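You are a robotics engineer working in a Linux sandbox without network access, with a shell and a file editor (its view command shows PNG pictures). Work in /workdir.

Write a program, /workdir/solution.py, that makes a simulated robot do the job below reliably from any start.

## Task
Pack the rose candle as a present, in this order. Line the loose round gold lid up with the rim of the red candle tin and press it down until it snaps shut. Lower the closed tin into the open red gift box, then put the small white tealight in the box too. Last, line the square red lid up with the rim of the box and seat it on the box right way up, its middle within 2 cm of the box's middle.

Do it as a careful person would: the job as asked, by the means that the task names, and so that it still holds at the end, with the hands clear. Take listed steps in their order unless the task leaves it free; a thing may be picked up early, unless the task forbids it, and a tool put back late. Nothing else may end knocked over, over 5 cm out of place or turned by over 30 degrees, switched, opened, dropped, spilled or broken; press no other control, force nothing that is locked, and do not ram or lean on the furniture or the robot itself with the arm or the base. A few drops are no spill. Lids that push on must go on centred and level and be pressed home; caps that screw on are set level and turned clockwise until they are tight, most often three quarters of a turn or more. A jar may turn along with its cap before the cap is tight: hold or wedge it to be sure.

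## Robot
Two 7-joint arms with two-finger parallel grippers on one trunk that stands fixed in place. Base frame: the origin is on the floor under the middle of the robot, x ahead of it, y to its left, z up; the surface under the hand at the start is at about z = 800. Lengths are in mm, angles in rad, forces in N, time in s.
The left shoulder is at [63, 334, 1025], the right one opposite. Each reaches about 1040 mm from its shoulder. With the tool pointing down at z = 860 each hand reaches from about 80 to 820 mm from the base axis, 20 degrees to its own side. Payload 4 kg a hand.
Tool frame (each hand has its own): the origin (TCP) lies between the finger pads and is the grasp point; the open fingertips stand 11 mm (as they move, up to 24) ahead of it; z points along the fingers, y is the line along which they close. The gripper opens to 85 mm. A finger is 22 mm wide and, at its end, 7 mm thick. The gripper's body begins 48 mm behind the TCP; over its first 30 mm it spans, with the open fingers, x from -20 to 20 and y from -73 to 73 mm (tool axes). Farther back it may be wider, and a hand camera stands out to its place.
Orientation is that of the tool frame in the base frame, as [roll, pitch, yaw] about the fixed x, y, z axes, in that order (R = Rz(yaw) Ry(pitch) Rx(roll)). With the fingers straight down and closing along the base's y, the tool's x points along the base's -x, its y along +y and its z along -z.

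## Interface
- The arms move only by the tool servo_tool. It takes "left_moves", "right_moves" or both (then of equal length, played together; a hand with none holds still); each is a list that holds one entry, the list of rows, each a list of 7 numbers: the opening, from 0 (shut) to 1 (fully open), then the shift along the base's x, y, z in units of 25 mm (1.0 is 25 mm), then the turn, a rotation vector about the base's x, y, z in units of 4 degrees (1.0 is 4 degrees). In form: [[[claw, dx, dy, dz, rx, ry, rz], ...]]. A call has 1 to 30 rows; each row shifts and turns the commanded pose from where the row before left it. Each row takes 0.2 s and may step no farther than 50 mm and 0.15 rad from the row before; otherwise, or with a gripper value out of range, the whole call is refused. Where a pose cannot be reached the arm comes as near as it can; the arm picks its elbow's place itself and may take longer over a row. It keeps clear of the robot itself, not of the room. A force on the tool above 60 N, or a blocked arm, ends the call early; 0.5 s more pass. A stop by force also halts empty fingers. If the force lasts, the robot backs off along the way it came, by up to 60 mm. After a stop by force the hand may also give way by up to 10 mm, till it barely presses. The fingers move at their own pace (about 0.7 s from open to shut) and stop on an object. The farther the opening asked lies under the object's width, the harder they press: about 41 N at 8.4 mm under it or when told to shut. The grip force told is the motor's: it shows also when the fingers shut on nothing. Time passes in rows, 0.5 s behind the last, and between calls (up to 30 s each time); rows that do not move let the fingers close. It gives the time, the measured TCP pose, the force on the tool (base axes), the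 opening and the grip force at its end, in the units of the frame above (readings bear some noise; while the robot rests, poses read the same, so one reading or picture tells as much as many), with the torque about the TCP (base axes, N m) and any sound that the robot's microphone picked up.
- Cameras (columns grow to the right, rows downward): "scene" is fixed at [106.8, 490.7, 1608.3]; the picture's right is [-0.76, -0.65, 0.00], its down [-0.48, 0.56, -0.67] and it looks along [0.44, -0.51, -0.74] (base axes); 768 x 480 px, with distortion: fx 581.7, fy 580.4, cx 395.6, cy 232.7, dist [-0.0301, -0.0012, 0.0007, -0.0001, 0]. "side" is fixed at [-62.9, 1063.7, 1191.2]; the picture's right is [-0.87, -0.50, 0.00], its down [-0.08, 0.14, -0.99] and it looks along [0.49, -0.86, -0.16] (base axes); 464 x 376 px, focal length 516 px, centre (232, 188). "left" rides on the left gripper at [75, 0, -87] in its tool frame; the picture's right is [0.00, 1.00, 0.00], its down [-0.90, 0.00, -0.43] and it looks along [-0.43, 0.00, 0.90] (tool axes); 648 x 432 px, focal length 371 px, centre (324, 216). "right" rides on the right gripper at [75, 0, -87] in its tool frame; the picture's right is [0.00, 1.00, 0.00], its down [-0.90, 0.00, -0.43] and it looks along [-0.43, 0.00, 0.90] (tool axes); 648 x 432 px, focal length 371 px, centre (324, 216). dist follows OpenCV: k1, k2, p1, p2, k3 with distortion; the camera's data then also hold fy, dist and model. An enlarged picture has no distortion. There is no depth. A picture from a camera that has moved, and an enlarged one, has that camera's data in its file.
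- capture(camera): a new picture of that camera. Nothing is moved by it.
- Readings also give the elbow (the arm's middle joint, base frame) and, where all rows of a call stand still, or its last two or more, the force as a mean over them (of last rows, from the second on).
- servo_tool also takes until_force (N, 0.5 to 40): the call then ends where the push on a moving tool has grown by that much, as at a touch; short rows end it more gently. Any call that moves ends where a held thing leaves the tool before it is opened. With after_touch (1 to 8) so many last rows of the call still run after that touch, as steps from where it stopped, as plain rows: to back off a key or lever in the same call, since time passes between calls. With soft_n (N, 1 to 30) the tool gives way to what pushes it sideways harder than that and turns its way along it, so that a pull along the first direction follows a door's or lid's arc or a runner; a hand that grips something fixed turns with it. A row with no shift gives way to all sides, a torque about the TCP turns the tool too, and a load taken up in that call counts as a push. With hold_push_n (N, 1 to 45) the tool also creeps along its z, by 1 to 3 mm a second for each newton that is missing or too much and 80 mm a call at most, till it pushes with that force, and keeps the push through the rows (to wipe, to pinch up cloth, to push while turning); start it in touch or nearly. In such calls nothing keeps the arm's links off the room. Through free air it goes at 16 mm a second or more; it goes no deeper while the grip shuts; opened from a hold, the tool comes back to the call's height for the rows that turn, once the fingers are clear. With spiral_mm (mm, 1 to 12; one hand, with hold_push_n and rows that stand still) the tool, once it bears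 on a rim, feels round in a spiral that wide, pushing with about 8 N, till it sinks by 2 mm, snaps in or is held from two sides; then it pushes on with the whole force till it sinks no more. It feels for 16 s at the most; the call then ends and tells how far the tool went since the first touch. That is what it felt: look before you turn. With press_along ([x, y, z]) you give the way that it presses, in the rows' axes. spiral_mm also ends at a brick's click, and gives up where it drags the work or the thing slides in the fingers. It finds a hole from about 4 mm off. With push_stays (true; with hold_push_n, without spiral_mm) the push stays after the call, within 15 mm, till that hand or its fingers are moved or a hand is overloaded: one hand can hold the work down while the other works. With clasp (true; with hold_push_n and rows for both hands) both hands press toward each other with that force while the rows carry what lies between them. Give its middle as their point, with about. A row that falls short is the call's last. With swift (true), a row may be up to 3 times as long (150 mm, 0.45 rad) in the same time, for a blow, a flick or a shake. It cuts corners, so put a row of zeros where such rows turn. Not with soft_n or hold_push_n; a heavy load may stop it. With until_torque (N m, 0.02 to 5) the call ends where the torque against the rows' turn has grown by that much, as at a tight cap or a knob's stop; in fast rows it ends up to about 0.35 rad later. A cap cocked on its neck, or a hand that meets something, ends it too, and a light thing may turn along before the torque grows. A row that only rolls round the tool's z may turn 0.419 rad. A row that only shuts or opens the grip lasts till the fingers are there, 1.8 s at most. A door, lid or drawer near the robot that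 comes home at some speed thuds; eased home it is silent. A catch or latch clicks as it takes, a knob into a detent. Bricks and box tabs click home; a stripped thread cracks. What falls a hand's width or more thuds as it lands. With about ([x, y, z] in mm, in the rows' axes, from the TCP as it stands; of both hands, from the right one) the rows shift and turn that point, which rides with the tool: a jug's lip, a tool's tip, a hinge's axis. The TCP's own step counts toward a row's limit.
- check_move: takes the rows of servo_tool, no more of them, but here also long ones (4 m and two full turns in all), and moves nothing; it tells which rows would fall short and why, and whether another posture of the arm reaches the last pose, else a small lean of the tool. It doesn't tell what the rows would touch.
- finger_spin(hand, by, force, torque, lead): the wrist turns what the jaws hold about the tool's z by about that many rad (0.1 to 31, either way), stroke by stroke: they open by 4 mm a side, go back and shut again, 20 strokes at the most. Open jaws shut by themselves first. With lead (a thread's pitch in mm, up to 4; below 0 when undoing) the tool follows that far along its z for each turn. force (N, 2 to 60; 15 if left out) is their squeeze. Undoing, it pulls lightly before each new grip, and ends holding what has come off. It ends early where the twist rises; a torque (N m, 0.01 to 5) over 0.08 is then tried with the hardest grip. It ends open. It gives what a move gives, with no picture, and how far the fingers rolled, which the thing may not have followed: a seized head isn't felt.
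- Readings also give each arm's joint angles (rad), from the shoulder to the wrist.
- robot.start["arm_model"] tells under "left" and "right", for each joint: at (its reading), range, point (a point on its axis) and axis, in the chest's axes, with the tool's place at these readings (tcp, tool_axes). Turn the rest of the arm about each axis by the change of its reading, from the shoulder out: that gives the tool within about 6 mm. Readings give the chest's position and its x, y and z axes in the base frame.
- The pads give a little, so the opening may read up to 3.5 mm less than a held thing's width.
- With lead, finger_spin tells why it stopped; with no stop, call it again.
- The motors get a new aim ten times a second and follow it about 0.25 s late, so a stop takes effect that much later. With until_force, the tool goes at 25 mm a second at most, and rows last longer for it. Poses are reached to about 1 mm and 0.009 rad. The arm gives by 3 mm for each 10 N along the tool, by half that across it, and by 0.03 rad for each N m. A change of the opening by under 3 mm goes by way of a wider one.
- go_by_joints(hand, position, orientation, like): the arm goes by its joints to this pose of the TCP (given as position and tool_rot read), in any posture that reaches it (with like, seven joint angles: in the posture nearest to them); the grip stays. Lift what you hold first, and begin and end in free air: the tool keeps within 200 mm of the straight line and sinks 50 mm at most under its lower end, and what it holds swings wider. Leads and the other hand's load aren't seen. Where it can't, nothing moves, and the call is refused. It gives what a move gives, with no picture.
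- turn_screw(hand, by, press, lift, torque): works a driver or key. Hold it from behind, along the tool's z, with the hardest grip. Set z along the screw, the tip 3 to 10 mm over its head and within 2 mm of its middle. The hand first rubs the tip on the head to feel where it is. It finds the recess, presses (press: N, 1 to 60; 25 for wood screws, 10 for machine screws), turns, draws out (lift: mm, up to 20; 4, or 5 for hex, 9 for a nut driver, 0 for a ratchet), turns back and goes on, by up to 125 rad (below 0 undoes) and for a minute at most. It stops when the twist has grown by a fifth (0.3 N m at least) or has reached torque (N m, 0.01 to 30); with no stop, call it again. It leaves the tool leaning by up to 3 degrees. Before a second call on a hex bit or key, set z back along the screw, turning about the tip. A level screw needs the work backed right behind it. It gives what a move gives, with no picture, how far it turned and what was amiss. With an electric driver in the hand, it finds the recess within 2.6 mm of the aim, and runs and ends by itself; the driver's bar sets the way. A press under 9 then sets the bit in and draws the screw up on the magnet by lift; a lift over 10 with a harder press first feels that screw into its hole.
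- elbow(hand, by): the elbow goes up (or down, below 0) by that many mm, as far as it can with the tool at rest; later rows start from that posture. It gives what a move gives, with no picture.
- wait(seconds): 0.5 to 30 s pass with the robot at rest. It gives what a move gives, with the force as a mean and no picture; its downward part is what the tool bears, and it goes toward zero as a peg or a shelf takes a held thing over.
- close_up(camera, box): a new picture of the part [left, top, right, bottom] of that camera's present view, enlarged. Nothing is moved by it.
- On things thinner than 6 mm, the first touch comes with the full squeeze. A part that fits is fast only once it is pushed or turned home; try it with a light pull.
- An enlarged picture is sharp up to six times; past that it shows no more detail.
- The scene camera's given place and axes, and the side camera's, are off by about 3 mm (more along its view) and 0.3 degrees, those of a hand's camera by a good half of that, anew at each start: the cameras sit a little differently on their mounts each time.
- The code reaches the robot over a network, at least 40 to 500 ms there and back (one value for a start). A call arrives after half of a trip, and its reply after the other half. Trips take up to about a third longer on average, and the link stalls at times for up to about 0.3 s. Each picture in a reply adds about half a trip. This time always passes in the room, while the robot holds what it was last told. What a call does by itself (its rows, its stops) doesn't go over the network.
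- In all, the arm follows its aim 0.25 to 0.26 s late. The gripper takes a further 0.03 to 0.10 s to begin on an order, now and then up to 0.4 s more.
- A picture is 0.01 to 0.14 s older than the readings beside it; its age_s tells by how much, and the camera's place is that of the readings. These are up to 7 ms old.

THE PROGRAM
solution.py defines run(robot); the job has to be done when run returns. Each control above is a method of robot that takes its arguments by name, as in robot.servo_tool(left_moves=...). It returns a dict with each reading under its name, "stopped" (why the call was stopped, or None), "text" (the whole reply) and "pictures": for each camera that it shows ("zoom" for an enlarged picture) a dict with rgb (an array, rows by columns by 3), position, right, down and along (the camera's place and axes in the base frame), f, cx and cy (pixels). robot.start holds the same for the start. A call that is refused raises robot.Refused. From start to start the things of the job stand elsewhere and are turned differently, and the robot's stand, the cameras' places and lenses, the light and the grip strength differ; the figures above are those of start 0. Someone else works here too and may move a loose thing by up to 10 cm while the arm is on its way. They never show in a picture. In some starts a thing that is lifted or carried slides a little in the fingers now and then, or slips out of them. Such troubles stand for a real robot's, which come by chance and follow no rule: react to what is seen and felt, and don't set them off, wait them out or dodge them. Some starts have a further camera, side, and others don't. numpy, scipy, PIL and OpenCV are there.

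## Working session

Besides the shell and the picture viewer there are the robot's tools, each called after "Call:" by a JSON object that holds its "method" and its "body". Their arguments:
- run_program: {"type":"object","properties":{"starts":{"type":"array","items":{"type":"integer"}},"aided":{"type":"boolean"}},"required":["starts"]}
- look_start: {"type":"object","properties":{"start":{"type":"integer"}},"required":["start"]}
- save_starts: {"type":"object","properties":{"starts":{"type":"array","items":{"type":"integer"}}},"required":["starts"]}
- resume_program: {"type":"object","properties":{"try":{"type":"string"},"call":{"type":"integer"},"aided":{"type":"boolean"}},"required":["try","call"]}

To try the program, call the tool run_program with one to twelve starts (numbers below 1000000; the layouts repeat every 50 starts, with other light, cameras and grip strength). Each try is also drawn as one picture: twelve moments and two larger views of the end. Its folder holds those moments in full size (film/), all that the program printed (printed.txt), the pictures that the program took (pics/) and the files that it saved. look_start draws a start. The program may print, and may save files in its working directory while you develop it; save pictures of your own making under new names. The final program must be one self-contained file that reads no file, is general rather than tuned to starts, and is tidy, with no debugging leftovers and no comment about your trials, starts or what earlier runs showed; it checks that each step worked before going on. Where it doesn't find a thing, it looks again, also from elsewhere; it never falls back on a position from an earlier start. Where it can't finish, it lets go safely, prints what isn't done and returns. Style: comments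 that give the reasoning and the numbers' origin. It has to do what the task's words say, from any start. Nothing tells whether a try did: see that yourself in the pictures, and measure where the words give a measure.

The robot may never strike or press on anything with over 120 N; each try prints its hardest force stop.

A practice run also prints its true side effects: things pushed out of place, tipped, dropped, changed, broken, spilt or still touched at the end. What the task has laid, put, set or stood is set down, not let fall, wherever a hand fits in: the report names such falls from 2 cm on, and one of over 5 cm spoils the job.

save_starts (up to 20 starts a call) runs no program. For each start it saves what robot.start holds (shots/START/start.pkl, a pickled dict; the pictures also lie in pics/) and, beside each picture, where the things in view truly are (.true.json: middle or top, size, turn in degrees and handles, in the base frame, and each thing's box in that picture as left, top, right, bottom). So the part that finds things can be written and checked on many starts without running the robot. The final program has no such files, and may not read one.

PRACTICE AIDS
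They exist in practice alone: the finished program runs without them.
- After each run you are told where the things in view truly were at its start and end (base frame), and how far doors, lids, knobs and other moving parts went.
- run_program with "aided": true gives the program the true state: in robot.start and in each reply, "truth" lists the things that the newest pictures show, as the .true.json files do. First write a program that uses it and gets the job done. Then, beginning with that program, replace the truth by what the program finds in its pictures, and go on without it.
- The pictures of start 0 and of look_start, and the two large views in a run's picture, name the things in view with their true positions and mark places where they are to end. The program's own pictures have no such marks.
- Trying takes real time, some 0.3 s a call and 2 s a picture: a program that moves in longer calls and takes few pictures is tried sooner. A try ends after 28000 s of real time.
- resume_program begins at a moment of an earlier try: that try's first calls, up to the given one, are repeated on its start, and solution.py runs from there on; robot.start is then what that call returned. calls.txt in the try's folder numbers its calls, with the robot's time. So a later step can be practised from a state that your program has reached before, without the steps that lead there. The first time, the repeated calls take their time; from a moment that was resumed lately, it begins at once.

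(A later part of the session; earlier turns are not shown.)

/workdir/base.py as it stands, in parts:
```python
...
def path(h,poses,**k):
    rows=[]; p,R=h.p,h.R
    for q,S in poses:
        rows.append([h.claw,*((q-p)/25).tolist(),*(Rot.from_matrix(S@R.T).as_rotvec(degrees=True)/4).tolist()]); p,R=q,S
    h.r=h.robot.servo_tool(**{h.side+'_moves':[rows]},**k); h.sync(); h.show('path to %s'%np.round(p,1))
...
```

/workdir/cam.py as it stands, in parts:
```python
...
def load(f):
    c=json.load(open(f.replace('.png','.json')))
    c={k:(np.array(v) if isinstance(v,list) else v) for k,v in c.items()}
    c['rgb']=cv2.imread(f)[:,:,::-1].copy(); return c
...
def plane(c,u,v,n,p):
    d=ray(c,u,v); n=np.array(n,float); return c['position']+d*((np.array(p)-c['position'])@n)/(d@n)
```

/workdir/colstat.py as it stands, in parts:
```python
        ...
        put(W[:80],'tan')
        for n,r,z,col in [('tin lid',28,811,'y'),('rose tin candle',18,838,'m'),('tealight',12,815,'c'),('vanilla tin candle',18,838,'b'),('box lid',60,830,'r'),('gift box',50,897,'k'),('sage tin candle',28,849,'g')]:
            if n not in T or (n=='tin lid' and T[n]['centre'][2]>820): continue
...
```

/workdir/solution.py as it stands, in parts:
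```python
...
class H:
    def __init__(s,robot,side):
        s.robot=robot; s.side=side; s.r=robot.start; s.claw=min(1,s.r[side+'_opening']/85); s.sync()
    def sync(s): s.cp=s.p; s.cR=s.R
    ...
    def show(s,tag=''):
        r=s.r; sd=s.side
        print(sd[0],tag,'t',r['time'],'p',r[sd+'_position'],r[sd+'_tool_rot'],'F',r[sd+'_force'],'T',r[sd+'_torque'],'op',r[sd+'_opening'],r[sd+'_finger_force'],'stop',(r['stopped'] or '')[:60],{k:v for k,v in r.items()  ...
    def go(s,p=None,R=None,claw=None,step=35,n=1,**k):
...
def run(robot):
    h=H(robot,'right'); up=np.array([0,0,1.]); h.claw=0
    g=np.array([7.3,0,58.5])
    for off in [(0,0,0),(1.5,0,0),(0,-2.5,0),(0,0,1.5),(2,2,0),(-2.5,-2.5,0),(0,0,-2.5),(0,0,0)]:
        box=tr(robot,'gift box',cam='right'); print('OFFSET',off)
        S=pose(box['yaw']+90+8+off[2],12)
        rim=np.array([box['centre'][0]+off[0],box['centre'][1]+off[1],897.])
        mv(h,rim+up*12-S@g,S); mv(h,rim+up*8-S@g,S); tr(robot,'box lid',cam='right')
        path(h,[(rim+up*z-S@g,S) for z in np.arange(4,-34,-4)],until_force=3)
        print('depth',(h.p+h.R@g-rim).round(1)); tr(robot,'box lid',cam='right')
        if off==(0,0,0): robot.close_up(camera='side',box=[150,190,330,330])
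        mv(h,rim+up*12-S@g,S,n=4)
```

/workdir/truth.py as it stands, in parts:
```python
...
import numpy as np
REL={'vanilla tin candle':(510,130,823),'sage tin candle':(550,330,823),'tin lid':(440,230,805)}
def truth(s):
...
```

```bash
mkdir -p /workdir/src && cd /workdir/src && cat > a_geometry.py <<'EOF'
import itertools
from dataclasses import dataclass, replace
from functools import lru_cache

import cv2
import numpy as np
from scipy.spatial.transform import Rotation

UP = np.array([0.0, 0.0, 1.0])
TABLE = 800.0


class Setback(Exception):
    """A step did not go as planned; the message says what was seen or felt."""


# ---------------------------------------------------------------- the things

@dataclass(frozen=True)
class Shape:
    half: float           # radius, or half the side
    height: float
    square: bool = False
    wall: float = 0.0     # thickness of the wall where the hand goes inside


# Measured sizes of the things.
SHAPES = {
    "tin": Shape(33.0, 46.0),
    "closed tin": Shape(35.0, 49.0),
    "gold lid": Shape(35.0, 11.0),
    "tealight": Shape(19.0, 17.0),
    "box": Shape(65.3, 97.0, True, 2.8),
    "box lid": Shape(69.3, 30.0, True),
    "white tin": Shape(33.0, 46.0),
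    "green tin": Shape(35.0, 49.0),
}
BOX_FLOOR = 3.0
BOW = Shape(35.0, 52.0)   # the bow on the box lid, as a post from the lid's foot


@dataclass(frozen=True)
class Thing:
    kind: str
    foot: np.ndarray      # the middle of its underside
    yaw: float = 0.0      # of its sides, in degrees

    @property
    def shape(self):
        return SHAPES[self.kind]

    @property
    def top(self):
        return self.foot + UP * self.shape.height

    def outline(self, height, half=None, n=48):
        """n points round it at this height over its foot."""
        angle = np.arange(n) * 2 * np.pi / n
        ring = np.c_[np.cos(angle), np.sin(angle), np.zeros(n)]
        if self.shape.square:
            ring /= np.abs(ring).max(1, keepdims=True)
        return self.foot + UP * height + (half or self.shape.half) * ring @ turn(UP, self.yaw).T

    def distance(self, points):
        """Signed distance of points from its body."""
        local = (points - self.foot) @ turn(UP, self.yaw)
        gaps = []
        for shape in (self.shape, BOW) if self.kind == "box lid" else (self.shape,):
            if shape.square:
                side = corner_distance(abs(local[..., 0]) - shape.half, abs(local[..., 1]) - shape.half)
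            else:
                side = np.hypot(local[..., 0], local[..., 1]) - shape.half
            if shape.wall:
                side = abs(side + shape.wall / 2) - shape.wall / 2
            gaps.append(corner_distance(side, local[..., 2] - shape.height))
        return np.min(gaps, 0)


def corner_distance(a, b):
    """Signed distance from a solid corner, given those from its two faces."""
    return np.hypot(np.maximum(a, 0), np.maximum(b, 0)) + np.minimum(np.maximum(a, b), 0)


def turn(axis, degrees):
    return Rotation.from_rotvec(np.radians(degrees) * np.asarray(axis, float)).as_matrix()


def unit(v):
    return v / np.maximum(np.linalg.norm(v, axis=-1, keepdims=True), 1e-9)


def wrap(degrees, period=360.0):
    return (degrees + period / 2) % period - period / 2


def ahead(heading):
    return np.array([np.cos(np.radians(heading)), np.sin(np.radians(heading)), 0.0])


# ------------------------------------------------------------------ the hand
# A pose is [x, y, z, heading, lean]. At heading 0 the fingers close along y and the camera is on the
# robot's side; a lean tips the fingers forward about the closing line, which takes the wrist back
# from the wall and the shelf. The heading is not wrapped, as the wrist cannot turn on for ever.

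def attitude(pose):
    pose = np.asarray(pose, float)
    angles = np.stack([np.full(pose.shape[:-1], 180.0), -pose[..., 4], pose[..., 3]], -1)
    return Rotation.from_euler("xyz", angles, degrees=True).as_matrix() * [-1, -1, 1]


def raised(pose, by):
    return pose + np.array([0, 0, by, 0, 0])


def fingertip(opening):
    """How far the tips stand ahead of the TCP: they swing on links 57.5 mm long, 11 mm when open."""
    return np.sqrt(57.5 ** 2 - (opening / 2 - 5.7) ** 2) - 33.0


def hand_parts(opening):
    """The hand as convex parts, each a list of cross-sections (z, x from, x to, y from, y to)."""
    a, t = opening / 2, fingertip(opening)
    parts = [
        [(-48, -20, 20, -30, 30), (-78, -22, 22, -38, 38)],       # palm
        [(-80, -38, 38, -38, 38), (-260, -46, 46, -46, 46)],      # body and wrist
        [(-80, -55, -34, -25, 25), (-118, -55, -34, -25, 25)],    # plug
        [(-78, 60, 98, -45, 45), (-160, 30, 80, -45, 45)],        # camera
    ]
    for s in (-1, 1):
        parts += [
            [(t, -11, 11, s * a, s * (a + 7)), (t - 6, -11, 11, s * a, s * (a + 13)),
             (t - 38, -11, 11, s * a, s * (a + 14))],                                     # pad
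            [(t - 38, -13.5, 13.5, s * a, s * (a + 20)), (t - 51, -13.5, 13.5, s * a, s * (a + 32)),
             (-86, -13.5, 13.5, s * 30, s * 70)],                                         # outer links
            [(t - 42, -19.5, 19.5, s * (a + 2), s * (a + 16)), (-78, -19.5, 19.5, s * 8, s * 24)],  # inner link
        ]
    return parts


@lru_cache(maxsize=None)
def hand_points(opening):
    """Points on the hand's skin in the tool frame: 7 mm apart on the fingers, 20 mm farther back."""
    points = []
    for part in hand_parts(opening):
        spacing = 7.0 if part[0][0] > -45 else 20.0
        for near, far in zip(part, part[1:]):
            for z, x0, x1, y0, y1 in np.linspace(near, far, int((near[0] - far[0]) / spacing) + 2):
                xs, ys = (np.linspace(p, q, int(abs(q - p) / (1.7 * spacing)) + 2) for p, q in ((x0, x1), (y0, y1)))
                points += [(x, y, z) for x in xs for y in ys if x in (x0, x1) or y in (y0, y1)]
    return np.unique(np.round(points, 1), axis=0)


# ------------------------------------------------------------------- the arm
# Lengths and limits are those of robot.start["arm_model"].

UPPER_ARM, FOREARM, WRIST = 420.8, 314.4, 309.5
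SIGN = {"left": 1, "right": -1}


def posture(side, poses):
    """Elbow and wrist with the elbow up, the wrist's roll, and the room left to the arm's limits.

    The roll is counted from where the last joint reads 180 degrees; that joint ends 5 degrees short
    of it on both sides. The room is in mm, with a degree counted as 2 mm.
    """
    shoulder = np.array([60.0, 330.0 * SIGN[side], 1025.0])
    axes = attitude(poses)
    wrist = poses[:, :3] - WRIST * axes[:, :, 2]
    span = np.linalg.norm(wrist - shoulder, axis=1, keepdims=True)
    line = (wrist - shoulder) / span
    along = (UPPER_ARM ** 2 - FOREARM ** 2 + span ** 2) / (2 * span)
    aside = np.sqrt(np.maximum(UPPER_ARM ** 2 - along ** 2, 0))
    elbow = shoulder + along * line + aside * unit(UP - line * line[:, 2:])
    forearm = unit(wrist - elbow)
    bend = np.degrees(np.arccos(np.clip((forearm * axes[:, :, 2]).sum(1), -1, 1)))
    hinge = np.cross(forearm, axes[:, :, 2])
    roll = np.degrees(np.arctan2(-(hinge * axes[:, :, 0]).sum(1), (hinge * axes[:, :, 1]).sum(1)))
    rough = poses[:, 3] - np.degrees(np.arctan2(line[:, 1], line[:, 0]))
    roll = SIGN[side] * (rough + wrap(roll - rough))
    room = np.min([UPPER_ARM + FOREARM - 10 - span[:, 0], span[:, 0] - 260,
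                   2 * (114 - bend), 2 * (bend - 20), 2 * (roll - 7), 2 * (353 - roll)], 0)
    return elbow, wrist, roll, room


# ------------------------------------------------------------------ the room

class World:
    """What has been seen: the things on the table, and the wall behind it."""

    def __init__(self):
        self.things = {}
        self.wall = None

    def __getitem__(self, kind):
        if kind not in self.things:
            raise Setback(f"the {kind} has not been found")
        return self.things[kind]

    def furniture_distance(self, points):
        """Distance from the wall and from the shelf on it.

        The shelf is 240 mm deep with its underside 535 mm over the table. Its brackets reach 165 mm
        out and down; they are taken to be everywhere along it.
        """
        out, under = self.wall - points[..., 0], TABLE + 535 - points[..., 2]
        brackets = corner_distance((out + under - 168) / np.sqrt(2), -under)
        return np.min([out, corner_distance(out - 240, under), brackets], 0)
EOF
cat > /workdir/t_post.py <<'EOF'
import sys,pickle; sys.path.insert(0,'src')
from a_geometry import *
print(attitude([0,0,0,0,0]).round(2), attitude([0,0,0,30,17]).round(2))
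from base import pose
print(pose(30,17).round(2)); print([fingertip(w) for w in (85.4,70,38,18,0)], len(hand_points(70)))
for i in range(20):
    s=pickle.load(open(f'shots/{i}/start.pkl','rb'))
    for side in SIGN:
        R=Rotation.from_euler('xyz',s[side+'_tool_rot']).as_matrix()
        h=np.degrees(np.arctan2(-R[0,1],R[1,1]))
        e,w,roll,room=posture(side,np.array([[*s[side+'_position'],h,0]]))
        print(i,side,round(h),e[0].round(),s[side+'_elbow'],roll.round(),round(180-np.degrees(s[side+'_joint angles'][6])),room.round(),np.round(s[side+'_joint angles'],1))
EOF
cd /workdir && python3 t_post.py
```

```text
[[-1. -0.  0.]
 [-0.  1. -0.]
 [-0. -0. -1.]] [[-0.83 -0.5   0.25]
 [-0.48  0.87  0.15]
 [-0.29 -0.   -0.96]]
[[-0.83 -0.5   0.25]
 [-0.48  0.87  0.15]
 [-0.29  0.   -0.96]]
[np.float64(11.014202253363628), np.float64(16.474842091713647), np.float64(22.94068287034044), np.float64(24.40522624291276), np.float64(24.216780755299403)] 842
0 left 0 [  60.  330. 1446.] [60.7, 332.2, 1445.8] [29.] 28 [21.] [ 0.7 -0.   0.2  1.3  0.   1.8  2.6]
0 right 0 [ 171. -268. 1426.] [192.9, -303.2, 1425.2] [29.] 35 [44.] [ 0.2  0.3 -0.4  1.2  0.1  1.6  2.5]
1 left 0 [ 104.  316. 1443.] [116.7, 349.5, 1443.1] [18.] 23 [21.] [-0.2  0.2 -0.6  1.4  0.1  1.7  2.7]
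1 right 0 [ 104. -298. 1442.] [112.7, -308.0, 1442.4] [36.] 37 [44.] [ 0.5  0.1 -0.2  1.4  0.   1.6  2.5]
2 left 0 [ 162.  277. 1430.] [192.1, 325.3, 1423.2] [27.] 36 [41.] [ 0.1  0.3 -0.6  1.4  0.2  1.5  2.5]
2 right 0 [  76. -321. 1445.] [77.7, -325.9, 1443.4] [31.] 31 [20.] [ 0.5  0.  -0.1  1.3  0.   1.8  2.6]
3 left 0 [ 151.  287. 1434.] [176.1, 332.0, 1427.7] [26.] 34 [37.] [ 0.   0.3 -0.6  1.2  0.2  1.6  2.6]
3 right 0 [ 139. -296. 1437.] [163.3, -340.3, 1432.1] [24.] 31 [33.] [-0.   0.3 -0.6  1.3  0.1  1.6  2.6]
4 left 0 [  62.  329. 1446.] [62.2, 334.4, 1445.1] [29.] 29 [22.] [ 0.7 -0.   0.2  1.3  0.   1.8  2.6]
4 right 0 [ 154. -284. 1433.] [189.8, -339.8, 1423.6] [26.] 37 [38.] [-0.   0.3 -0.7  1.4  0.2  1.5  2.5]
5 left 0 [ 107.  332. 1443.] [114.5, 413.7, 1432.8] [-2.] 12 [-18.] [-0.9  0.3 -1.1  1.4  0.2  1.6  2.9]
5 right 0 [ 131. -271. 1436.] [136.1, -276.4, 1433.1] [40.] 40 [29.] [ 0.7  0.2 -0.   1.2  0.   1.7  2.4]
6 left 0 [ 107.  314. 1443.] [114.0, 331.9, 1442.6] [18.] 20 [22.] [ 0.1  0.1 -0.3  1.4  0.   1.6  2.8]
6 right 0 [ 156. -282. 1432.] [183.1, -323.4, 1426.2] [27.] 34 [39.] [ 0.1  0.3 -0.5  1.2  0.2  1.6  2.5]
7 left 0 [ 168.  350. 1431.] [180.0, 298.6, 1427.4] [-10.] 338 [-35.] [ 0.3  0.3  0.7  1.3 -0.2  1.6 -2.8]
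7 right 0 [ 175. -264. 1425.] [203.9, -305.7, 1419.5] [30.] 37 [46.] [ 0.2  0.4 -0.4  1.3  0.1  1.5  2.5]
8 left 0 [  79.  325. 1445.] [84.8, 341.6, 1445.0] [13.] 15 [13.] [-0.2  0.1 -0.5  1.4  0.   1.7  2.9]
8 right 0 [ 134. -267. 1434.] [140.1, -272.4, 1436.3] [41.] 41 [34.] [ 0.7  0.2 -0.   1.2  0.   1.7  2.4]
9 left 0 [  78.  326. 1445.] [78.4, 335.7, 1447.4] [13.] 13 [11.] [ 0.1  0.1 -0.2  1.3  0.   1.7  2.9]
9 right 0 [ 107. -296. 1442.] [111.0, -303.1, 1441.7] [36.] 36 [33.] [ 0.6  0.1 -0.1  1.3  0.   1.7  2.5]
10 left 0 [  85.  358. 1444.] [91.6, 353.5, 1445.2] [-48.] 309 [-110.] [-0.4  0.1  0.5  1.4 -0.   1.7 -2.3]
10 right 0 [ 178. -260. 1423.] [215.8, -309.1, 1415.7] [31.] 40 [47.] [ 0.2  0.4 -0.6  1.3  0.2  1.5  2.4]
11 left 0 [ 103.  332. 1444.] [135.4, 212.1, 1421.6] [-3.] 333 [-20.] [ 1.1  0.3  1.6  1.4 -0.3  1.7 -2.7]
11 right 0 [ 149. -244. 1427.] [157.0, -251.9, 1426.3] [44.] 44 [46.] [ 0.7  0.3 -0.   1.3  0.   1.6  2.4]
12 left 0 [  86.  357. 1444.] [96.0, 349.2, 1445.1] [-46.] 309 [-107.] [-0.2  0.1  0.7  1.4 -0.1  1.7 -2.3]
12 right 0 [ 164. -275. 1429.] [194.6, -321.5, 1423.6] [28.] 37 [41.] [ 0.1  0.3 -0.6  1.4  0.2  1.5  2.5]
13 left 0 [  85.  323. 1445.] [89.2, 337.4, 1443.4] [15.] 16 [15.] [-0.1  0.1 -0.4  1.5  0.   1.6  2.9]
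13 right 0 [ 153. -285. 1433.] [178.9, -328.7, 1428.5] [26.] 34 [38.] [ 0.1  0.3 -0.5  1.3  0.2  1.6  2.5]
14 left 0 [  95.  320. 1444.] [119.0, 376.1, 1440.8] [16.] 26 [18.] [-0.6  0.2 -1.   1.4  0.2  1.6  2.7]
14 right 0 [ 145. -250. 1429.] [152.9, -260.7, 1426.1] [43.] 44 [48.] [ 0.7  0.3 -0.1  1.3  0.   1.6  2.4]
15 left 0 [  43.  339. 1445.] [41.3, 343.5, 1445.4] [27.] 26 [24.] [ 0.5 -0.   0.   1.4  0.   1.8  2.7]
15 right 0 [ 125. -277. 1437.] [129.4, -281.9, 1435.8] [39.] 39 [38.] [ 0.7  0.2 -0.   1.3  0.   1.7  2.5]
16 left 0 [ 138.  325. 1438.] [178.0, 456.8, 1405.7] [4.] 28 [-6.] [-0.8  0.4 -1.3  1.4  0.4  1.6  2.6]
16 right 0 [ 106. -297. 1442.] [112.2, -306.6, 1439.6] [36.] 37 [39.] [ 0.5  0.1 -0.1  1.4  0.   1.6  2.5]
17 left 0 [  77.  359. 1444.] [77.1, 358.7, 1443.8] [-60.] 298 [-134.] [-0.8  0.1  0.2  1.4 -0.   1.7 -2.1]
17 right 0 [ 132. -268. 1435.] [139.0, -279.9, 1433.5] [41.] 41 [39.] [ 0.7  0.2 -0.1  1.3  0.   1.7  2.4]
18 left 0 [  78.  333. 1445.] [76.6, 335.6, 1446.5] [-9.] 351 [-32.] [-0.1  0.   0.1  1.4 -0.   1.7 -3. ]
18 right 0 [ 163. -218. 1417.] [166.9, -217.2, 1416.6] [47.] 47 [44.] [ 0.8  0.4  0.   1.2 -0.   1.6  2.3]
19 left 0 [  85.  358. 1444.] [96.2, 351.1, 1443.1] [-48.] 308 [-111.] [-0.4  0.1  0.5  1.4 -0.   1.7 -2.2]
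19 right 0 [ 144. -292. 1436.] [172.5, -344.0, 1429.6] [24.] 34 [35.] [-0.   0.3 -0.6  1.4  0.2  1.5  2.6]
```

```bash
cd /workdir/src && cat > b_arm.py <<'EOF'
from a_geometry import *  #DEV


# ------------------------------------------------------------ moving one arm

@dataclass(frozen=True)
class Load:
    """A held thing, with its foot and axes in the tool frame."""
    kind: str
    foot: np.ndarray
    axes: np.ndarray
    width: float          # the opening read when it was taken

    def points(self):
        body = Thing(self.kind, np.zeros(3))
        rings = [body.outline(h, n=24) for h in (0, body.shape.height)]
        return self.foot + np.vstack(rings) @ self.axes.T


def between(a, b, step):
    """Poses from a to b, at most step mm and 7 degrees apart (a row may turn 8.6)."""
    n = int(max(np.linalg.norm(b[:3] - a[:3]) / step, np.linalg.norm(b[3:] - a[3:]) / 7)) + 1
    return np.linspace(a, b, n + 1)[1:]


class Arm:
    def __init__(self, robot, side, world):
        self.robot, self.side, self.world = robot, side, world
        self.reply = robot.start
        self.aim = self.frame          # rows count from the commanded pose, so that is kept here
        self.claw = 85.0
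        self.load = None
        self.other = None
        self.heard = ""

    # ---- readings

    def read(self, name):
        return np.array(self.reply[f"{self.side}_{name}"], float)

    @property
    def frame(self):
        return self.read("position"), Rotation.from_euler("xyz", self.read("tool_rot")).as_matrix()

    @property
    def opening(self):
        return float(self.read("opening"))

    @property
    def pose(self):
        """The present pose; the last joint's reading tells which turn the heading is in."""
        place, axes = self.frame
        heading = np.degrees(np.arctan2(-axes[0, 1], axes[1, 1]))
        pose = np.array([*place, heading, np.degrees(np.arctan2(axes[:, 2] @ ahead(heading), -axes[2, 2]))])
        roll = 180 - np.degrees(self.read("joint angles")[6])
        pose[3] += 360 * SIGN[self.side] * round((roll - posture(self.side, pose[None])[2][0]) / 360)
        return pose

    @property
    def load_foot(self):
        place, axes = self.frame
        return place + axes @ self.load.foot

    # ---- motion

    def play(self, frames, **options):
        """Go through these (place, axes), one a row. Returns whether something stopped the arm."""
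        for first in range(0, len(frames), 30):
            rows = []
            for place, axes in frames[first:first + 30]:
                swing = Rotation.from_matrix(axes @ self.aim[1].T).as_rotvec(degrees=True)
                rows.append([self.claw / 85, *((place - self.aim[0]) / 25).tolist(), *(swing / 4).tolist()])
                self.aim = place, axes
            self.reply = self.robot.servo_tool(**{f"{self.side}_moves": [rows]}, **options)
            self.heard += str(self.reply.get("heard", ""))
            trace(self, options)  #DEV
            stopped = bool(self.reply["stopped"])
            astray = np.linalg.norm(self.frame[0] - self.aim[0]) > 6
            if stopped or astray:
                self.aim = self.frame
            if self.load and self.opening < self.load.width - 6:
                kind, self.load = self.load.kind, None
                raise Setback(f"the {kind} slipped out of the fingers")
            if stopped:
                return True
            if astray and "hold_push_n" not in options:
                raise Setback(f"the {self.side} hand fell short of its aim")
        return False

    def shift(self, by, step=10.0, **options):
        place, axes = self.aim
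        n = int(np.linalg.norm(by) / step) + 1
        return self.play([(place + np.asarray(by) * k / n, axes) for k in range(1, n + 1)], **options)

    def touch(self, depth, force=3.0):
        """Sink till the hand or its load meets something. Returns whether it did."""
        return self.shift(-UP * depth, step=4.0, until_force=force)

    def grip(self, opening):
        self.claw = float(np.clip(opening, 0, 85))
        self.play([self.aim] * 5)      # the fingers need up to 0.7 s, and may begin 0.4 s late

    def trim(self):
        """Take out the millimetre or so by which the arm stays off its aim."""
        place, axes = self.aim
        error = place - self.frame[0]
        if np.linalg.norm(error) > 0.6:
            self.play([(place + error, axes)] * 2)
            self.aim = place, axes

    def travel(self, goal):
        """Go to a pose by the lowest way that is clear."""
        start = self.pose
        poses = []
        for corner in self.route(start, goal):
            poses += [*between(start, corner, 30.0 if self.load else 40.0), corner]
            start = corner
        if self.play([(pose[:3], attitude(pose)) for pose in poses]):
            raise Setback(f"the {self.side} arm was stopped on its way: {self.reply['stopped']}")

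    # ---- planning

    def gaps(self, poses, opening, skip=(), load=None):
        """For each pose, the gap to the things, to the furniture or the other arm, and to the arm's limits."""
        points = hand_points(round(opening))
        if load:
            points = np.vstack([points, load.points()])
        points = poses[:, None, :3] + points @ attitude(poses).transpose(0, 2, 1)
        things = np.full(len(poses), 100.0)
        for kind, thing in self.world.things.items():
            near = np.linalg.norm(poses[:, :3] - thing.top, axis=1) < 270
            if kind not in skip and near.any():
                things[near] = np.minimum(things[near], thing.distance(points[near]).min(1))
        elbow, wrist, _, limits = posture(self.side, poses)
        links = np.stack([*np.linspace(elbow, wrist, 8), *np.linspace(wrist, poses[:, :3], 6)], 1)
        # The wrist joint is 55 mm in radius, the forearm 45; hand and camera stay within 100 of their axis.
        solid = np.min([self.world.furniture_distance(points).min(1),
                        self.world.furniture_distance(wrist) - 55,
                        self.world.furniture_distance(links[:, :8]).min(1) - 45,
                        np.linalg.norm(links[:, :, None] - self.other.links(), axis=3).min((1, 2)) - 190], 0)
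        return np.stack([things, solid, limits], 1)

    def links(self):
        pose = self.pose
        elbow, wrist, _, _ = posture(self.side, pose[None])
        return np.vstack([np.linspace(elbow[0], wrist[0], 6), np.linspace(wrist[0], pose[:3], 6)])

    def risk(self, poses, opening, lifts=(0,), **kwargs):
        """How tight each pose is, also raised by each of the lifts: infinite where it does not fit."""
        risk = np.full(len(poses), np.inf)
        within = posture(self.side, poses)[3] > 0
        if within.any():
            gaps = np.min([self.gaps(raised(poses[within], lift), opening, **kwargs) for lift in lifts], 0)
            spare = gaps - (0.5, 4.0, 0.0)
            risk[within] = np.where(spare.min(1) > 0, np.exp(-abs(spare) / (4.0, 10.0, 12.0)).sum(1), np.inf)
        return risk

    def route(self, start, goal):
        """Corners of a way between two poses: up, over and down, drawn back from the shelf if need be."""
        opening = self.opening if self.load else self.claw
        wanted = np.minimum((14, 14, 4), self.gaps(np.array([start, goal]), opening, load=self.load).min(0) - 1.5)
        best, best_spare = None, -np.inf
        for corners in self.ways(start, goal):
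            poses = np.vstack([between(a, b, 15.0) for a, b in zip([start, *corners], corners)])
            spare = (posture(self.side, poses)[3] - wanted[2]).min()
            if spare > best_spare:
                spare = (self.gaps(poses, opening, load=self.load) - wanted).min()
            if spare >= 0:
                return corners
            if spare > best_spare:
                best, best_spare = corners, spare
        if best_spare < -6:
            raise Setback(f"no clear way was found for the {self.side} hand")
        return best

    def ways(self, start, goal):
        if np.linalg.norm(goal[:3] - start[:3]) < 130 or min(start[2], goal[2]) > TABLE + 190:
            yield [goal]
        heights = max(start[2], goal[2]) + np.array([0, 25, 50, 80, 110])
        for back, height in itertools.product((0, 260, 340, 420), heights):
            ends = [np.array([*pose[:2], height, *pose[3:]]) for pose in (start, goal)]
            drawn = [np.array([min(pose[0], self.world.wall - back), *pose[1:]]) for pose in ends]
            options = [[ends[0], *drawn, ends[1]]]
            if back:
                # The hand may also rise only once it is out from under the shelf, and turn while upright.
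                level = [np.array([*pose[:2], own[2], *pose[3:]]) for pose, own in zip(drawn, (start, goal))]
                upright = [pose * (1, 1, 1, 1, 1 if self.load else 0) for pose in drawn]
                options += [[level[0], *upright, level[1]]]
            for corners in options:
                yield [c for c, before in zip([*corners, goal], [start, *corners]) if abs(c - before).max() > 0.5] or [goal]
EOF
```

```text
(no output)
```

```bash
cd /workdir/src && python3 - <<'EOF'
s=open('b_arm.py').read()
s=s.replace('''    """A held thing, with its foot and axes in the tool frame."""
    kind: str
    foot: np.ndarray
    axes: np.ndarray
    width: float          # the opening read when it was taken

    def points(self):
        body = Thing(self.kind, np.zeros(3))
        rings = [body.outline(h, n=24) for h in (0, body.shape.height)]
        return self.foot + np.vstack(rings) @ self.axes.T
''','''    """A thing as it sits in the hand."""
    kind: str
    foot: np.ndarray      # in the tool frame
    lean: float           # the hand's lean at which it is level
    twist: float          # the hand's heading less the thing's yaw
    width: float          # the opening at which it is held

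    @property
    def axes(self):
        """Its axes in the tool frame."""
        return attitude([0, 0, 0, self.twist, self.lean]).T

    def points(self):
        body = Thing(self.kind, np.zeros(3))
        return self.foot + np.vstack([body.outline(h, n=24) for h in (0, body.shape.height)]) @ self.axes.T

    def pose_at(self, foot, heading):
        """The hand's pose that has it level with its foot at this place."""
        return np.array([*(foot - attitude([0, 0, 0, heading, self.lean]) @ self.foot), heading, self.lean])
''')
s=s.replace('''        elbow, wrist, _, limits = posture(self.side, poses)
        links = np.stack([*np.linspace(elbow, wrist, 8), *np.linspace(wrist, poses[:, :3], 6)], 1)
        # The wrist joint is 55 mm in radius, the forearm 45; hand and camera stay within 100 of their axis.
        solid = np.min([self.world.furniture_distance(points).min(1),
                        self.world.furniture_distance(wrist) - 55,
                        self.world.furniture_distance(links[:, :8]).min(1) - 45,
                        np.linalg.norm(links[:, :, None] - self.other.links(), axis=3).min((1, 2)) - 190], 0)
        return np.stack([things, solid, limits], 1)

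    def links(self):
        pose = self.pose
        elbow, wrist, _, _ = posture(self.side, pose[None])
        return np.vstack([np.linspace(elbow[0], wrist[0], 6), np.linspace(wrist[0], pose[:3], 6)])
''','''        _, wrist, _, limits = posture(self.side, poses)
        links = self.links(poses)
        # The wrist joint is 55 mm in radius, the forearm 45; hand and camera stay within 95 of their axis.
        solid = [self.world.furniture_distance(points).min(1),
                 self.world.furniture_distance(wrist) - 55,
                 self.world.furniture_distance(links[:, :8]).min(1) - 45]
        if beside is not None:
            theirs = self.other.links(beside).reshape(-1, 3)
            solid.append(np.linalg.norm(links[:, :, None] - theirs, axis=3).min((1, 2)) - 2 * 95)
        return np.stack([things, np.min(solid, 0), limits], 1)

    def links(self, poses):
        """For each pose, 8 points from elbow to wrist and 6 from there to the TCP."""
        elbow, wrist, _, _ = posture(self.side, poses)
        return np.stack([*np.linspace(elbow, wrist, 8), *np.linspace(wrist, poses[:, :3], 6)], 1)
''')
s=s.replace('''    def gaps(self, poses, opening, skip=(), load=None):
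        """For each pose, the gap to the things, to the furniture or the other arm, and to the arm's limits."""''','''    def gaps(self, poses, opening, skip=(), load=None, beside=None):
        """For each pose the gaps to the things, to the furniture (or the other arm, at the poses
        given as beside) and to the arm's limits."""''')
a=s.index('        opening = self.opening if self.load else self.claw'); b=s.index('            if spare >= 0:')
s=s[:a]+'''        state = dict(opening=self.opening, load=self.load, beside=self.other.pose[None])
        at_start, at_goal = self.gaps(np.array([start, goal]), **state) - 1.5
        best, best_spare = None, -np.inf
        for corners in self.ways(start, goal):
            poses = np.vstack([between(a, b, 15.0) for a, b in zip([start, *corners], corners)])
            # 14 mm of room is asked for, less only close to an end that has less itself.
            steps = np.arange(len(poses))[:, None]
            wanted = np.minimum((14, 14, 4), np.minimum(at_start + steps, at_goal + steps[::-1]))
            spare = (posture(self.side, poses)[3] - wanted[:, 2]).min()
            if spare > best_spare:
                spare = (self.gaps(poses, **state) - wanted).min()
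'''+s[b:]
open('b_arm.py','w').write(s)
EOF
cat > c_view.py <<'EOF'
from b_arm import *  #DEV


# -------------------------------------------------------------------- seeing

@dataclass(frozen=True)
class Camera:
    place: np.ndarray
    axes: np.ndarray      # columns: right, down, along
    f: float
    centre: np.ndarray
    size: tuple           # columns, rows

    @staticmethod
    def of(picture):
        return Camera(np.array(picture["position"], float),
                      np.array([picture["right"], picture["down"], picture["along"]], float).T,
                      picture["f"], np.array([picture["cx"], picture["cy"]]), picture["rgb"].shape[1::-1])

    def moved(self, place, axes):
        return replace(self, place=place + axes @ self.place, axes=axes @ self.axes)

    def seen_from(self, place, axes):
        return self.moved(-place @ axes, axes.T)

    def project(self, points):
        local = (points - self.place) @ self.axes
        return self.centre + self.f * local[..., :2] / np.maximum(local[..., 2:], 1e-3)

    def onto(self, pixels, height):
        """Where the rays of these pixels meet a level plane."""
        rays = np.insert((np.asarray(pixels, float) - self.centre) / self.f, 2, 1.0, axis=-1) @ self.axes.T
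        return self.place + rays * (height - self.place[2]) / np.minimum(rays[..., 2:], -1e-3)


def sample(image, pixels):
    """The image at these pixels, interpolated; zero outside it."""
    flat = np.clip(pixels, -1e4, 1e4).astype(np.float32).reshape(-1, 1, 2)
    values = [cv2.remap(image, flat[i:i + 30000], None, cv2.INTER_LINEAR) for i in range(0, len(flat), 30000)]
    return np.concatenate(values).reshape(pixels.shape[:-1] + image.shape[2:])


def free_view(camera, opening, load=None):
    """1 where a hand's camera, given in the tool frame, looks past the fingers and what they hold."""
    free = np.ones(camera.size[::-1], np.float32)
    solids = [np.array([(x, y, z) for z, x0, x1, y0, y1 in part for x in (x0, x1) for y in (y0, y1)])
              for part in hand_parts(opening) if part[0][0] > -60]
    for solid in solids + ([load.points()] if load else []):
        hull = cv2.convexHull(np.clip(camera.project(solid), -1e4, 1e4).astype(np.int32))
        cv2.fillConvexPoly(free, hull, 0.0)
    return cv2.erode(free, np.ones((15, 15)))     # 7 px is 2.5 mm at the fingers


def hidden(points, eye, things):
    """Which points lie behind one of the things, as seen from the eye."""
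    behind = np.zeros(points.shape[:-1], bool)
    rays = unit(eye - points)
    for thing in things:
        climb = (thing.top[2] - points[..., 2:]) / np.maximum(rays[..., 2:], 0.1)
        for share in np.linspace(0.1, 1.0, 7):
            side = thing.distance(points + rays * climb * share)
            behind |= (side < 3.0) & (climb[..., 0] > 2)
    return behind
EOF
cat > d_truth.py <<'EOF'
from c_view import *  #DEV
import pickle
NAMES={'rose tin candle':'tin','gift box':'box','tealight':'tealight','box lid':'box lid','vanilla tin candle':'white tin','sage tin candle':'green tin'}
LAST={}
def parse_truth(truth):
    out={}
    sage=[t for t in truth if t['name']=='sage tin candle']
    for t in truth:
        k=NAMES.get(t['name'])
        if t['name']=='tin lid':
            g=sage[0]['centre'] if sage else LAST.get('green tin',{}).get('centre')
            k='gold lid' if (t['centre'][2]<830 or t['centre'][2]>846 or (g is not None and np.hypot(*(np.array(g)-t['centre'])[:2])>20)) else None
        if k: out[k]=t
    return out
class Eyes:
    def __init__(self, robot, world, arms):
        self.robot, self.world = robot, world
        self.mount = {a.side: Camera.of(robot.start["pictures"][a.side]).seen_from(*a.frame) for a in arms}
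        self.arms=arms; self.n=0; self.closed=False
        self.note(robot.start['truth'],None)
        w=self.world.things
        self.world.wall=w['white tin'].foot[0]+290 if 'white tin' in w else w['gold lid'].foot[0]+360 if 'gold lid' in w else 800
    def note(self,truth,arm):
        held=[a.load.kind for a in self.arms if a.load]
        T=parse_truth(truth)
        for k,t in T.items():
            o=LAST.get(k)
            if o and k not in held and not (k in('tin','gold lid') and 'closed tin' in held) and (np.linalg.norm(np.array(o['centre'])-t['centre'])>1.5 or abs(wrap(o['yaw']-t['yaw']))>2):
                print('   CHANGED',k,o['centre'],o['yaw'],'->',t['centre'],t['yaw'],'tilt',t['tilt'])
            LAST[k]=t
            if self.closed and k=='gold lid': continue
            kk='closed tin' if self.closed and k=='tin' else k
            if kk in held: continue
            self.world.things[kk]=Thing(kk,np.array([*t['centre'][:2],t['foot_top_z'][0]],float),t['yaw'])
        return T
    def shot(self,arm,why):
        r=self.robot.capture(camera=arm.side)
        pic=r['pictures'][arm.side]
        rec=dict(why=why,side=arm.side,frame=arm.frame,opening=arm.opening,load=None if not arm.load else dict(vars(arm.load)),picture=pic,truth=r['truth'],
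                 other=dict(frame=arm.other.frame,opening=arm.other.opening,load=None if not arm.other.load else dict(vars(arm.other.load))),start={k:self.robot.start['pictures'][k] for k in('left','right')} if self.n==0 else None,
                 start_frames={s:(self.robot.start[s+'_position'],self.robot.start[s+'_tool_rot'],self.robot.start[s+'_opening']) for s in SIGN})
        pickle.dump(rec,open(f'look_{self.n:02d}.pkl','wb')); self.n+=1
        print('  look',self.n-1,why)
        return self.note(r['truth'],arm)
    def scan(self,arm): self.shot(arm,'scan')
    def find(self,arm,kind):
        T=self.shot(arm,'find '+kind)
        if ('tin' if kind=='closed tin' else kind) not in T:
            self.world.things.pop(kind,None); raise Setback(f'the {kind} is not in view')
        for a in self.arms:
            if a.load:
                t=T.get('tin' if a.load.kind=='closed tin' else a.load.kind)
                if t:
                    p,R=a.frame; c=np.array(t['centre'],float)-UP*{'gold lid':5.3,'closed tin':23,'tealight':8.4,'box lid':26}[a.load.kind]
                    f=(c-p)@R
                    print('   in hand: foot change',(f-a.load.foot).round(1),'tilt',t['tilt'],'twist',round(wrap(a.pose[3]-t['yaw'],180),1))
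                    a.load=replace(a.load,foot=f,twist=a.pose[3]-t['yaw'] if a.load.kind=='box lid' else a.load.twist)
                else: print('   in hand: not listed')
        return self.world[kind]
EOF
cat > e_job.py <<'EOF'
from d_truth import *  #DEV


# ------------------------------------------------------------------- the job

@dataclass(frozen=True)
class Grasp:
    width: float          # of the part that is gripped
    tips: float           # height of the fingertips' lowest corner over the thing's foot
    middle: float         # height at which the pads' middle line crosses the thing's axis
    play: float           # how much wider the fingers come down


GRASPS = {
    "gold lid": Grasp(70.0, 1.8, 7.0, 15.0),
    "closed tin": Grasp(70.0, 33.0, 43.5, 15.0),     # by its lid, which keeps the hand high in the box
    "tealight": Grasp(38.0, 2.5, 10.0, 18.0),
    "box lid": Grasp(18.0, 32.5, 41.0, 22.0),        # across the knot of the bow
}
BOW_TWIST = 8.0           # the bow stands this many degrees off the lid's sides
LEANS = (10, 17, 24, 0, -10, -17, -24)
LID_DEPTH = {"gold lid": 6.5, "box lid": 26.5}       # how far each sinks over its rim when it is on


def grasp_load(kind, lean):
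    """How a thing will sit in the hand if it is taken at this lean."""
    grasp = GRASPS[kind]
    sin, cos = abs(np.sin(np.radians(lean))), np.cos(np.radians(lean))
    from_tips = (grasp.middle - grasp.tips - 11 * sin) / cos        # a finger is 22 mm wide
    load = Load(kind, np.zeros(3), lean, BOW_TWIST, grasp.width)
    return replace(load, foot=UP * (fingertip(grasp.width) - from_tips) - load.axes[:, 2] * grasp.middle)


def headings(arm, first, step):
    """first + k * step, over all the headings that this arm's wrist can take."""
    every = first % step + step * np.arange(-480 // step, 480 // step)
    return every[abs(every * SIGN[arm.side] - 180) < 235]


class Job:
    def __init__(self, robot):
        self.robot = robot
        self.world = World()
        self.arms = [Arm(robot, side, self.world) for side in SIGN]
        self.arms[0].other, self.arms[1].other = self.arms[::-1]
        self.eyes = Eyes(robot, self.world, self.arms)

    # ---- where to stand

    def nearest(self, arm, poses, cost, what):
        """The pose of least cost, with a little added for turning the wrist."""
        cost = cost + abs(poses[:, 3] - arm.pose[3]) / 1500
        if not np.isfinite(cost).any():
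            raise Setback(f"the {arm.side} hand has no room to {what}")
        return poses[np.argmin(cost)]

    def park(self, arm):
        """Take a hand back in front of its own shoulder, clear of the table."""
        poses = np.array([[290, 520 * SIGN[arm.side], 1120, h, 0] for h in headings(arm, 0, 15)], float)
        if np.linalg.norm(arm.pose[:3] - poses[0, :3]) > 20:
            arm.travel(self.nearest(arm, poses, arm.risk(poses, arm.opening), "rest"))

    def view(self, arm, thing, attitudes, offsets, beside=None):
        """The best pose to look at a thing from, with its top at one of these places in the tool frame."""
        poses = np.array([[*(thing.top - attitude([0, 0, 0, *a]) @ offset), *a]
                          for a in attitudes for offset in offsets])
        beside = arm.other.pose[None] if beside is None else beside
        cost = arm.risk(poses, arm.opening, lifts=(-10, 0), load=arm.load, beside=beside)
        mount = self.eyes.mount[arm.side]
        free = free_view(mount, arm.opening, arm.load)
        rim = thing.outline(thing.shape.height, thing.shape.half + 5, 24)
        others = [t for t in self.world.things.values() if t.kind != thing.kind]
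        for i in np.flatnonzero(np.isfinite(cost)):
            camera = mount.moved(poses[i, :3], attitude(poses[i]))
            seen = sample(free, camera.project(rim)) * ~hidden(rim, camera.place, others)
            cost[i] += 2 * (1 - seen.mean()) + np.linalg.norm(poses[i, :3] - thing.top) / 250
        return self.nearest(arm, poses, cost, f"look at the {thing.kind}")

    def look_from_above(self, arm, kind, pose):
        """Bring the hand over a thing, turned as in this pose, and find it from there."""
        offsets = itertools.product((-20, 0, 20, 40, 60), (0, -45, 45, -90, 90), (60, 85, 110, 140, 180))
        arm.travel(self.view(arm, self.world[kind], [pose[3:]], list(offsets)))
        return self.eyes.find(arm, kind)

    def survey(self):
        """Look over the whole table, each hand from two places on its side."""
        for arm in self.arms:
            arm.other.side
            for y in (330, 120) if arm.side == "left" else (-100, -260):
                poses = np.array([[340, y, 1170, h, 15] for h in headings(arm, 0, 10)], float)
                cost = arm.risk(poses, 85) + abs(wrap(poses[:, 3])) / 60
                arm.travel(self.nearest(arm, poses, cost, "look over the table"))
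                self.eyes.scan(arm)
            self.park(arm)

    # ---- where to take a thing and where to put it

    def picks(self, arm, load):
        """Poses in which the thing can be taken, and how tight each is."""
        thing = self.world[load.kind]
        turns = headings(arm, thing.yaw + BOW_TWIST, 180) if thing.shape.square else headings(arm, 0, 10)
        poses = np.array([load.pose_at(thing.foot, h) for h in turns])
        return poses, arm.risk(poses, load.width + GRASPS[load.kind].play, (0, 25, 70), skip=[load.kind])

    def places(self, arm, load):
        """Poses in which a load ends where the job wants it, and how tight each is."""
        if load.kind == "gold lid":
            poses = [load.pose_at(self.world["tin"].top - UP * 6.5, h) for h in headings(arm, 0, 10)]
            lifts, opening = (0, 25, 60), 85
        elif load.kind == "closed tin":
            # The fingers' links only fit in along a diagonal of the box. They are widest 48 mm up the
            # hand, so the tin goes off the middle by as much as centres them.
            box = self.world["box"]
            poses = [load.pose_at(box.foot + UP * BOX_FLOOR + ahead(h) * 48 * np.sin(np.radians(load.lean)), h)
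                     for h in headings(arm, box.yaw + 45, 90)]
            lifts, opening = (0, 15, 40, 110), load.width + 5
        elif load.kind == "tealight":
            # No hand gets down to the floor beside the tin, so the tealight is set on the tin's flat lid.
            poses = [load.pose_at(self.world["closed tin"].top, h) for h in headings(arm, self.world["box"].yaw, 15)]
            lifts, opening = (0, 25, 60), load.width + 12
        else:
            box = self.world["box"]
            poses = [load.pose_at(box.top - UP * 26.5, h) for h in headings(arm, box.yaw + load.twist, 90)]
            lifts, opening = (0, 50), 40
        poses = np.array(poses)
        return poses, arm.risk(poses, opening, lifts, skip=["tin", "closed tin", load.kind])

    def plan(self, kind):
        """The hand, the lean and the heading that leave most room both in taking and in putting."""
        best = (np.inf,)
        for arm, lean in itertools.product(self.arms, LEANS):
            load = grasp_load(kind, lean)
            picks, pick_risk = self.picks(arm, load)
            if not np.isfinite(pick_risk).any():
                continue
            places, place_risk = self.places(arm, load)
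            cost = (pick_risk[:, None] + place_risk + abs(picks[:, 3:4] - places[:, 3]) / 900
                    + abs(picks[:, 3:4] - arm.pose[3]) / 3000 + (lean / 55) ** 2)
            i, j = np.unravel_index(np.argmin(cost), cost.shape)
            if cost[i, j] < best[0]:
                best = cost[i, j], arm, load, picks[i], places[j]
        if len(best) == 1:
            raise Setback(f"neither hand has room to move the {kind}")
        print('  plan', kind, best[1].side, round(best[0], 2), best[3].round(), best[4].round())  #DEV
        return best[1:]

    # ---- taking and letting go

    def approach(self, kind):
        """Come over a thing with the planned hand; plan anew if it turns out to lie elsewhere."""
        for _ in range(4):
            arm, load, pick, place = self.plan(kind)
            planned = self.world[kind]
            self.park(arm.other)
            arm.grip(85)
            thing = self.look_from_above(arm, kind, pick)
            if np.linalg.norm(thing.foot - planned.foot) < 8 and (
                    not thing.shape.square or abs(wrap(thing.yaw - planned.yaw, 180)) < 8):
                heading = pick[3] + wrap(thing.yaw - planned.yaw, 180) * thing.shape.square
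                return arm, load, load.pose_at(thing.foot, heading), place
        raise Setback(f"the {kind} does not stay in one place")

    def take(self, arm, load, pick):
        kind = load.kind
        thing = self.world[kind]
        arm.grip(load.width + GRASPS[kind].play)
        arm.travel(raised(pick, thing.shape.height - GRASPS[kind].tips + 14 + 22 * (kind == "box lid")))
        arm.trim()
        if arm.touch(arm.aim[0][2] - pick[2], force=4.0):
            arm.shift(UP * 40)
            raise Setback(f"the fingers met something on the way down to the {kind}")
        arm.trim()
        arm.grip(0)
        if abs(arm.opening - load.width) > 4:
            found = arm.opening
            arm.grip(load.width + GRASPS[kind].play)
            arm.shift(UP * 40)
            raise Setback(f"the fingers shut to {found:.0f} mm, which is not the {kind}'s width")
        # The fingers have centred it between them; along them it sits where it was seen.
        place, axes = arm.frame
        arm.load = replace(load, foot=(thing.foot - place) @ axes * (1, 0, 1), width=arm.opening)
        del self.world.things[kind]
        arm.shift(UP * 25)

    def let_go(self, arm, play, rise):
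        load = arm.load
        thing = Thing(load.kind, arm.load_foot, arm.pose[3] - load.twist)
        arm.load = None
        arm.grip(load.width + play)
        arm.shift(UP * rise, step=15.0)
        return thing

    def aim_at(self, arm, target, place, watcher=None):
        """Carry the load to its target and look at both; gives the pose that puts it in place."""
        for _ in range(4):
            planned = self.world[target]
            if watcher:
                arm.travel(raised(place, 26.5 + 22))
                thing = self.eyes.find(watcher, target)
            else:
                thing = self.look_from_above(arm, target, place)
            poses, risk = self.places(arm, arm.load)
            place = self.nearest(arm, poses, risk + abs(poses[:, 3] - arm.pose[3]) / 300, f"put the {arm.load.kind}")
            if np.linalg.norm(thing.foot - planned.foot) < 15 and abs(place[3] - arm.pose[3]) < 25:
                return place
        raise Setback(f"the {target} does not stay in one place")

    def hook_on(self, arm, place, toward, reach, tilt, offset):
        """Put a held lid on its rim, to end at the pose place.

        Both lids fit closer than the hand can aim. So the lid comes down tilted with its low side
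        beyond the rim, is drawn back till that side bears on the rim and has centred it, and is
        levelled about that side. toward points to the low side, which is reach from the lid's middle.
        """
        kind, depth = arm.load.kind, LID_DEPTH[arm.load.kind]
        level = attitude(place)
        rim = place[:3] + level @ arm.load.foot + UP * depth
        hinge = np.cross(UP, toward)
        drop = reach * np.sin(np.radians(tilt))
        low_side = arm.load.foot + reach * toward @ level       # in the tool frame

        def frames(start, end, n):
            """From one (low side's place, tilt) to another."""
            tilts = [turn(hinge, t) @ level for t in np.linspace(start[1], end[1], n + 1)[1:]]
            return [(p - axes @ low_side, axes) for p, axes in zip(np.linspace(start[0], end[0], n + 1)[1:], tilts)]

        arm.travel(raised(place, depth + 18))
        above = rim + toward * (reach + offset) + UP * 4
        arm.play(frames((rim + toward * reach + UP * 18, 0), (above, tilt), 4))
        arm.trim()
        met = arm.touch(4 + drop + 3, force=1.5)
        low = arm.frame[0] + arm.frame[1] @ low_side
        print('  hook: met', met, 'low side under rim', round(rim[2] - low[2], 1), 'of', round(drop, 1))  #DEV
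        if not met or rim[2] - low[2] < 0.3 * drop:
            raise Setback(f"the {kind} did not meet the rim where it should")
        low += UP * 0.8
        drawn = low - toward * (offset + 3)
        arm.play(frames((low, tilt), (low, tilt), 1) + frames((low, tilt), (drawn, tilt), 5))
        arm.play(frames((drawn, tilt), (drawn - toward * 2.5, 0), 6), until_force=6.0)
        arm.play([(arm.aim[0], level)])
        arm.touch(arm.load_foot[2] - (rim[2] - depth) + 5, force=4.0)
        sunk = rim[2] - arm.load_foot[2]
        print('  hook: sunk', round(sunk, 1), 'moved', (arm.load_foot - rim).round(1))  #DEV
        if abs(sunk - depth) > 2.5:
            raise Setback(f"the {kind} went {sunk:.0f} mm over the rim instead of {depth:.0f}")

    def set_down(self, arm, place, clear):
        """Lower the load from clear above its place till it stands."""
        arm.travel(raised(place, clear))
        arm.trim()
        met = arm.touch(clear + 6, force=3.0)
        short = arm.frame[0][2] - place[2]
        print('  set down: met', met, 'short', round(short, 1))  #DEV
        if not met or short > 5:
            arm.shift(UP * (clear - short))
            raise Setback(f"the {arm.load.kind} did not come to stand where it should")

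    # ---- the steps

    def put_lid_on_tin(self):
        arm, load, pick, place = self.approach("gold lid")
        self.take(arm, load, pick)
        place = self.aim_at(arm, "tin", place)
        self.hook_on(arm, place, -ahead(place[3]) * (1 if place[4] >= 0 else -1), 35.0, 9.0, 5.5)
        lid = self.let_go(arm, 15, 30)
        self.world.things.pop("tin")
        self.world.things["closed tin"] = Thing("closed tin", np.array([*lid.foot[:2], TABLE]))
        self.eyes.closed = True
        self.worker = arm

    def press_lid(self):
        arm = self.worker
        pose = arm.pose
        tin = self.look_from_above(arm, "closed tin", pose)
        arm.grip(0)
        axes = attitude(pose)
        corner = np.array([11 * np.sign(round(pose[4])), 0, fingertip(0)])
        over = np.array([*(tin.top + UP * 15 - axes @ corner), *pose[3:]])
        arm.travel(over)
        arm.trim()
        arm.touch(20)
        before = (arm.frame[0] + arm.frame[1] @ corner)[2]
        arm.heard = ""
        arm.play([arm.aim] * 3, hold_push_n=40, press_along=[0, 0, -1])
        arm.aim = arm.frame
        arm.shift(UP * 25)
        print('  press: top', round(before, 1), 'heard', arm.heard)  #DEV
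        if "snap" not in arm.heard:
            raise Setback("the lid did not snap")

    def put_tin_in_box(self):
        arm, load, pick, place = self.approach("closed tin")
        self.take(arm, load, pick)
        place = self.aim_at(arm, "box", place)
        self.set_down(arm, place, 94 + 16)
        self.world.things["closed tin"] = self.let_go(arm, 6, 75)

    def put_tealight_in_box(self):
        arm, load, pick, place = self.approach("tealight")
        self.take(arm, load, pick)
        place = self.aim_at(arm, "box", place)
        self.set_down(arm, place, 45 + 16)
        self.world.things["tealight"] = self.let_go(arm, 12, 70)

    def put_lid_on_box(self):
        arm, load, pick, place = self.approach("box lid")
        watcher = arm.other
        attitudes = itertools.product(headings(watcher, 0, 20), (15, 30, 45, -15, -30))
        offsets = [(75 - 0.27 * d, y, d - 87) for d in (300, 380, 460) for y in (-120, 0, 120)]
        watcher.travel(self.view(watcher, self.world["box"], attitudes, offsets, np.array([arm.pose, place, raised(place, 50)])))
        self.take(arm, load, pick)
        place = self.aim_at(arm, "box", place, watcher)
        yaw = place[3] - arm.load.twist
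        toward = min((ahead(yaw + 45 + 90 * k) for k in range(4)), key=lambda d: d[0])
        self.hook_on(arm, place, toward, 98.0, 6.0, 7.0)
        self.world.things["box lid"] = self.let_go(arm, 22, 40)
        self.eyes.find(watcher, "box lid")

    def run(self):
        for arm in self.arms:
            print(arm.side, arm.pose.round())
        self.survey()
        for step in (self.put_lid_on_tin, self.press_lid, self.put_tin_in_box, self.put_tealight_in_box, self.put_lid_on_box):
            print("STEP", step.__name__)
            try:
                step()
            except Setback as e:
                print("SETBACK", e)
                for arm in self.arms:
                    self.eyes.shot(arm, 'after setback')
                self.eyes.note(self.robot.capture(camera='scene')['truth'], None)
                return
        for arm in self.arms:
            self.park(arm)
        print("DONE")


def run(robot):
    Job(robot).run()
EOF
cat > ../build.py <<'EOF'
"""build.py truth|eyes [final]: joins src/ into solution.py"""
import sys,re
eyes=sys.argv[1]; final=len(sys.argv)>2
TRACE='''
def trace(arm, options):
    r=arm.reply; s=arm.side
    extra={k:v for k,v in r.items() if k not in('stopped','text','time','truth','pictures') and not k.startswith(('left_','right_','chest'))}
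    print('    %s t%.0f %s err%s F%s op%.1f q7 %.1f %s %s %s'%(s[0],r['time'],arm.pose.round(1),(arm.frame[0]-arm.aim[0]).round(1),r[s+'_force'],arm.opening,r[s+'_joint angles'][6],options or '',(r['stopped'] or '')[:200],extra or ''))
'''
out=''
for f in ['a_geometry','b_arm','c_view','d_'+eyes,'e_job']:
    for line in open(f'src/{f}.py'):
        if line.startswith('from ') and '#DEV' in line: continue
        if final and '#DEV' in line: continue
        out+=line
if not final: out+='\nnp.set_printoptions(suppress=True,linewidth=200)\n'+TRACE+open('src/dev_tail.py').read()
open('solution.py','w').write(out)
EOF
touch dev_tail.py; cd .. && python3 build.py truth && python3 -c "import solution"
```

```text
(no output)
```

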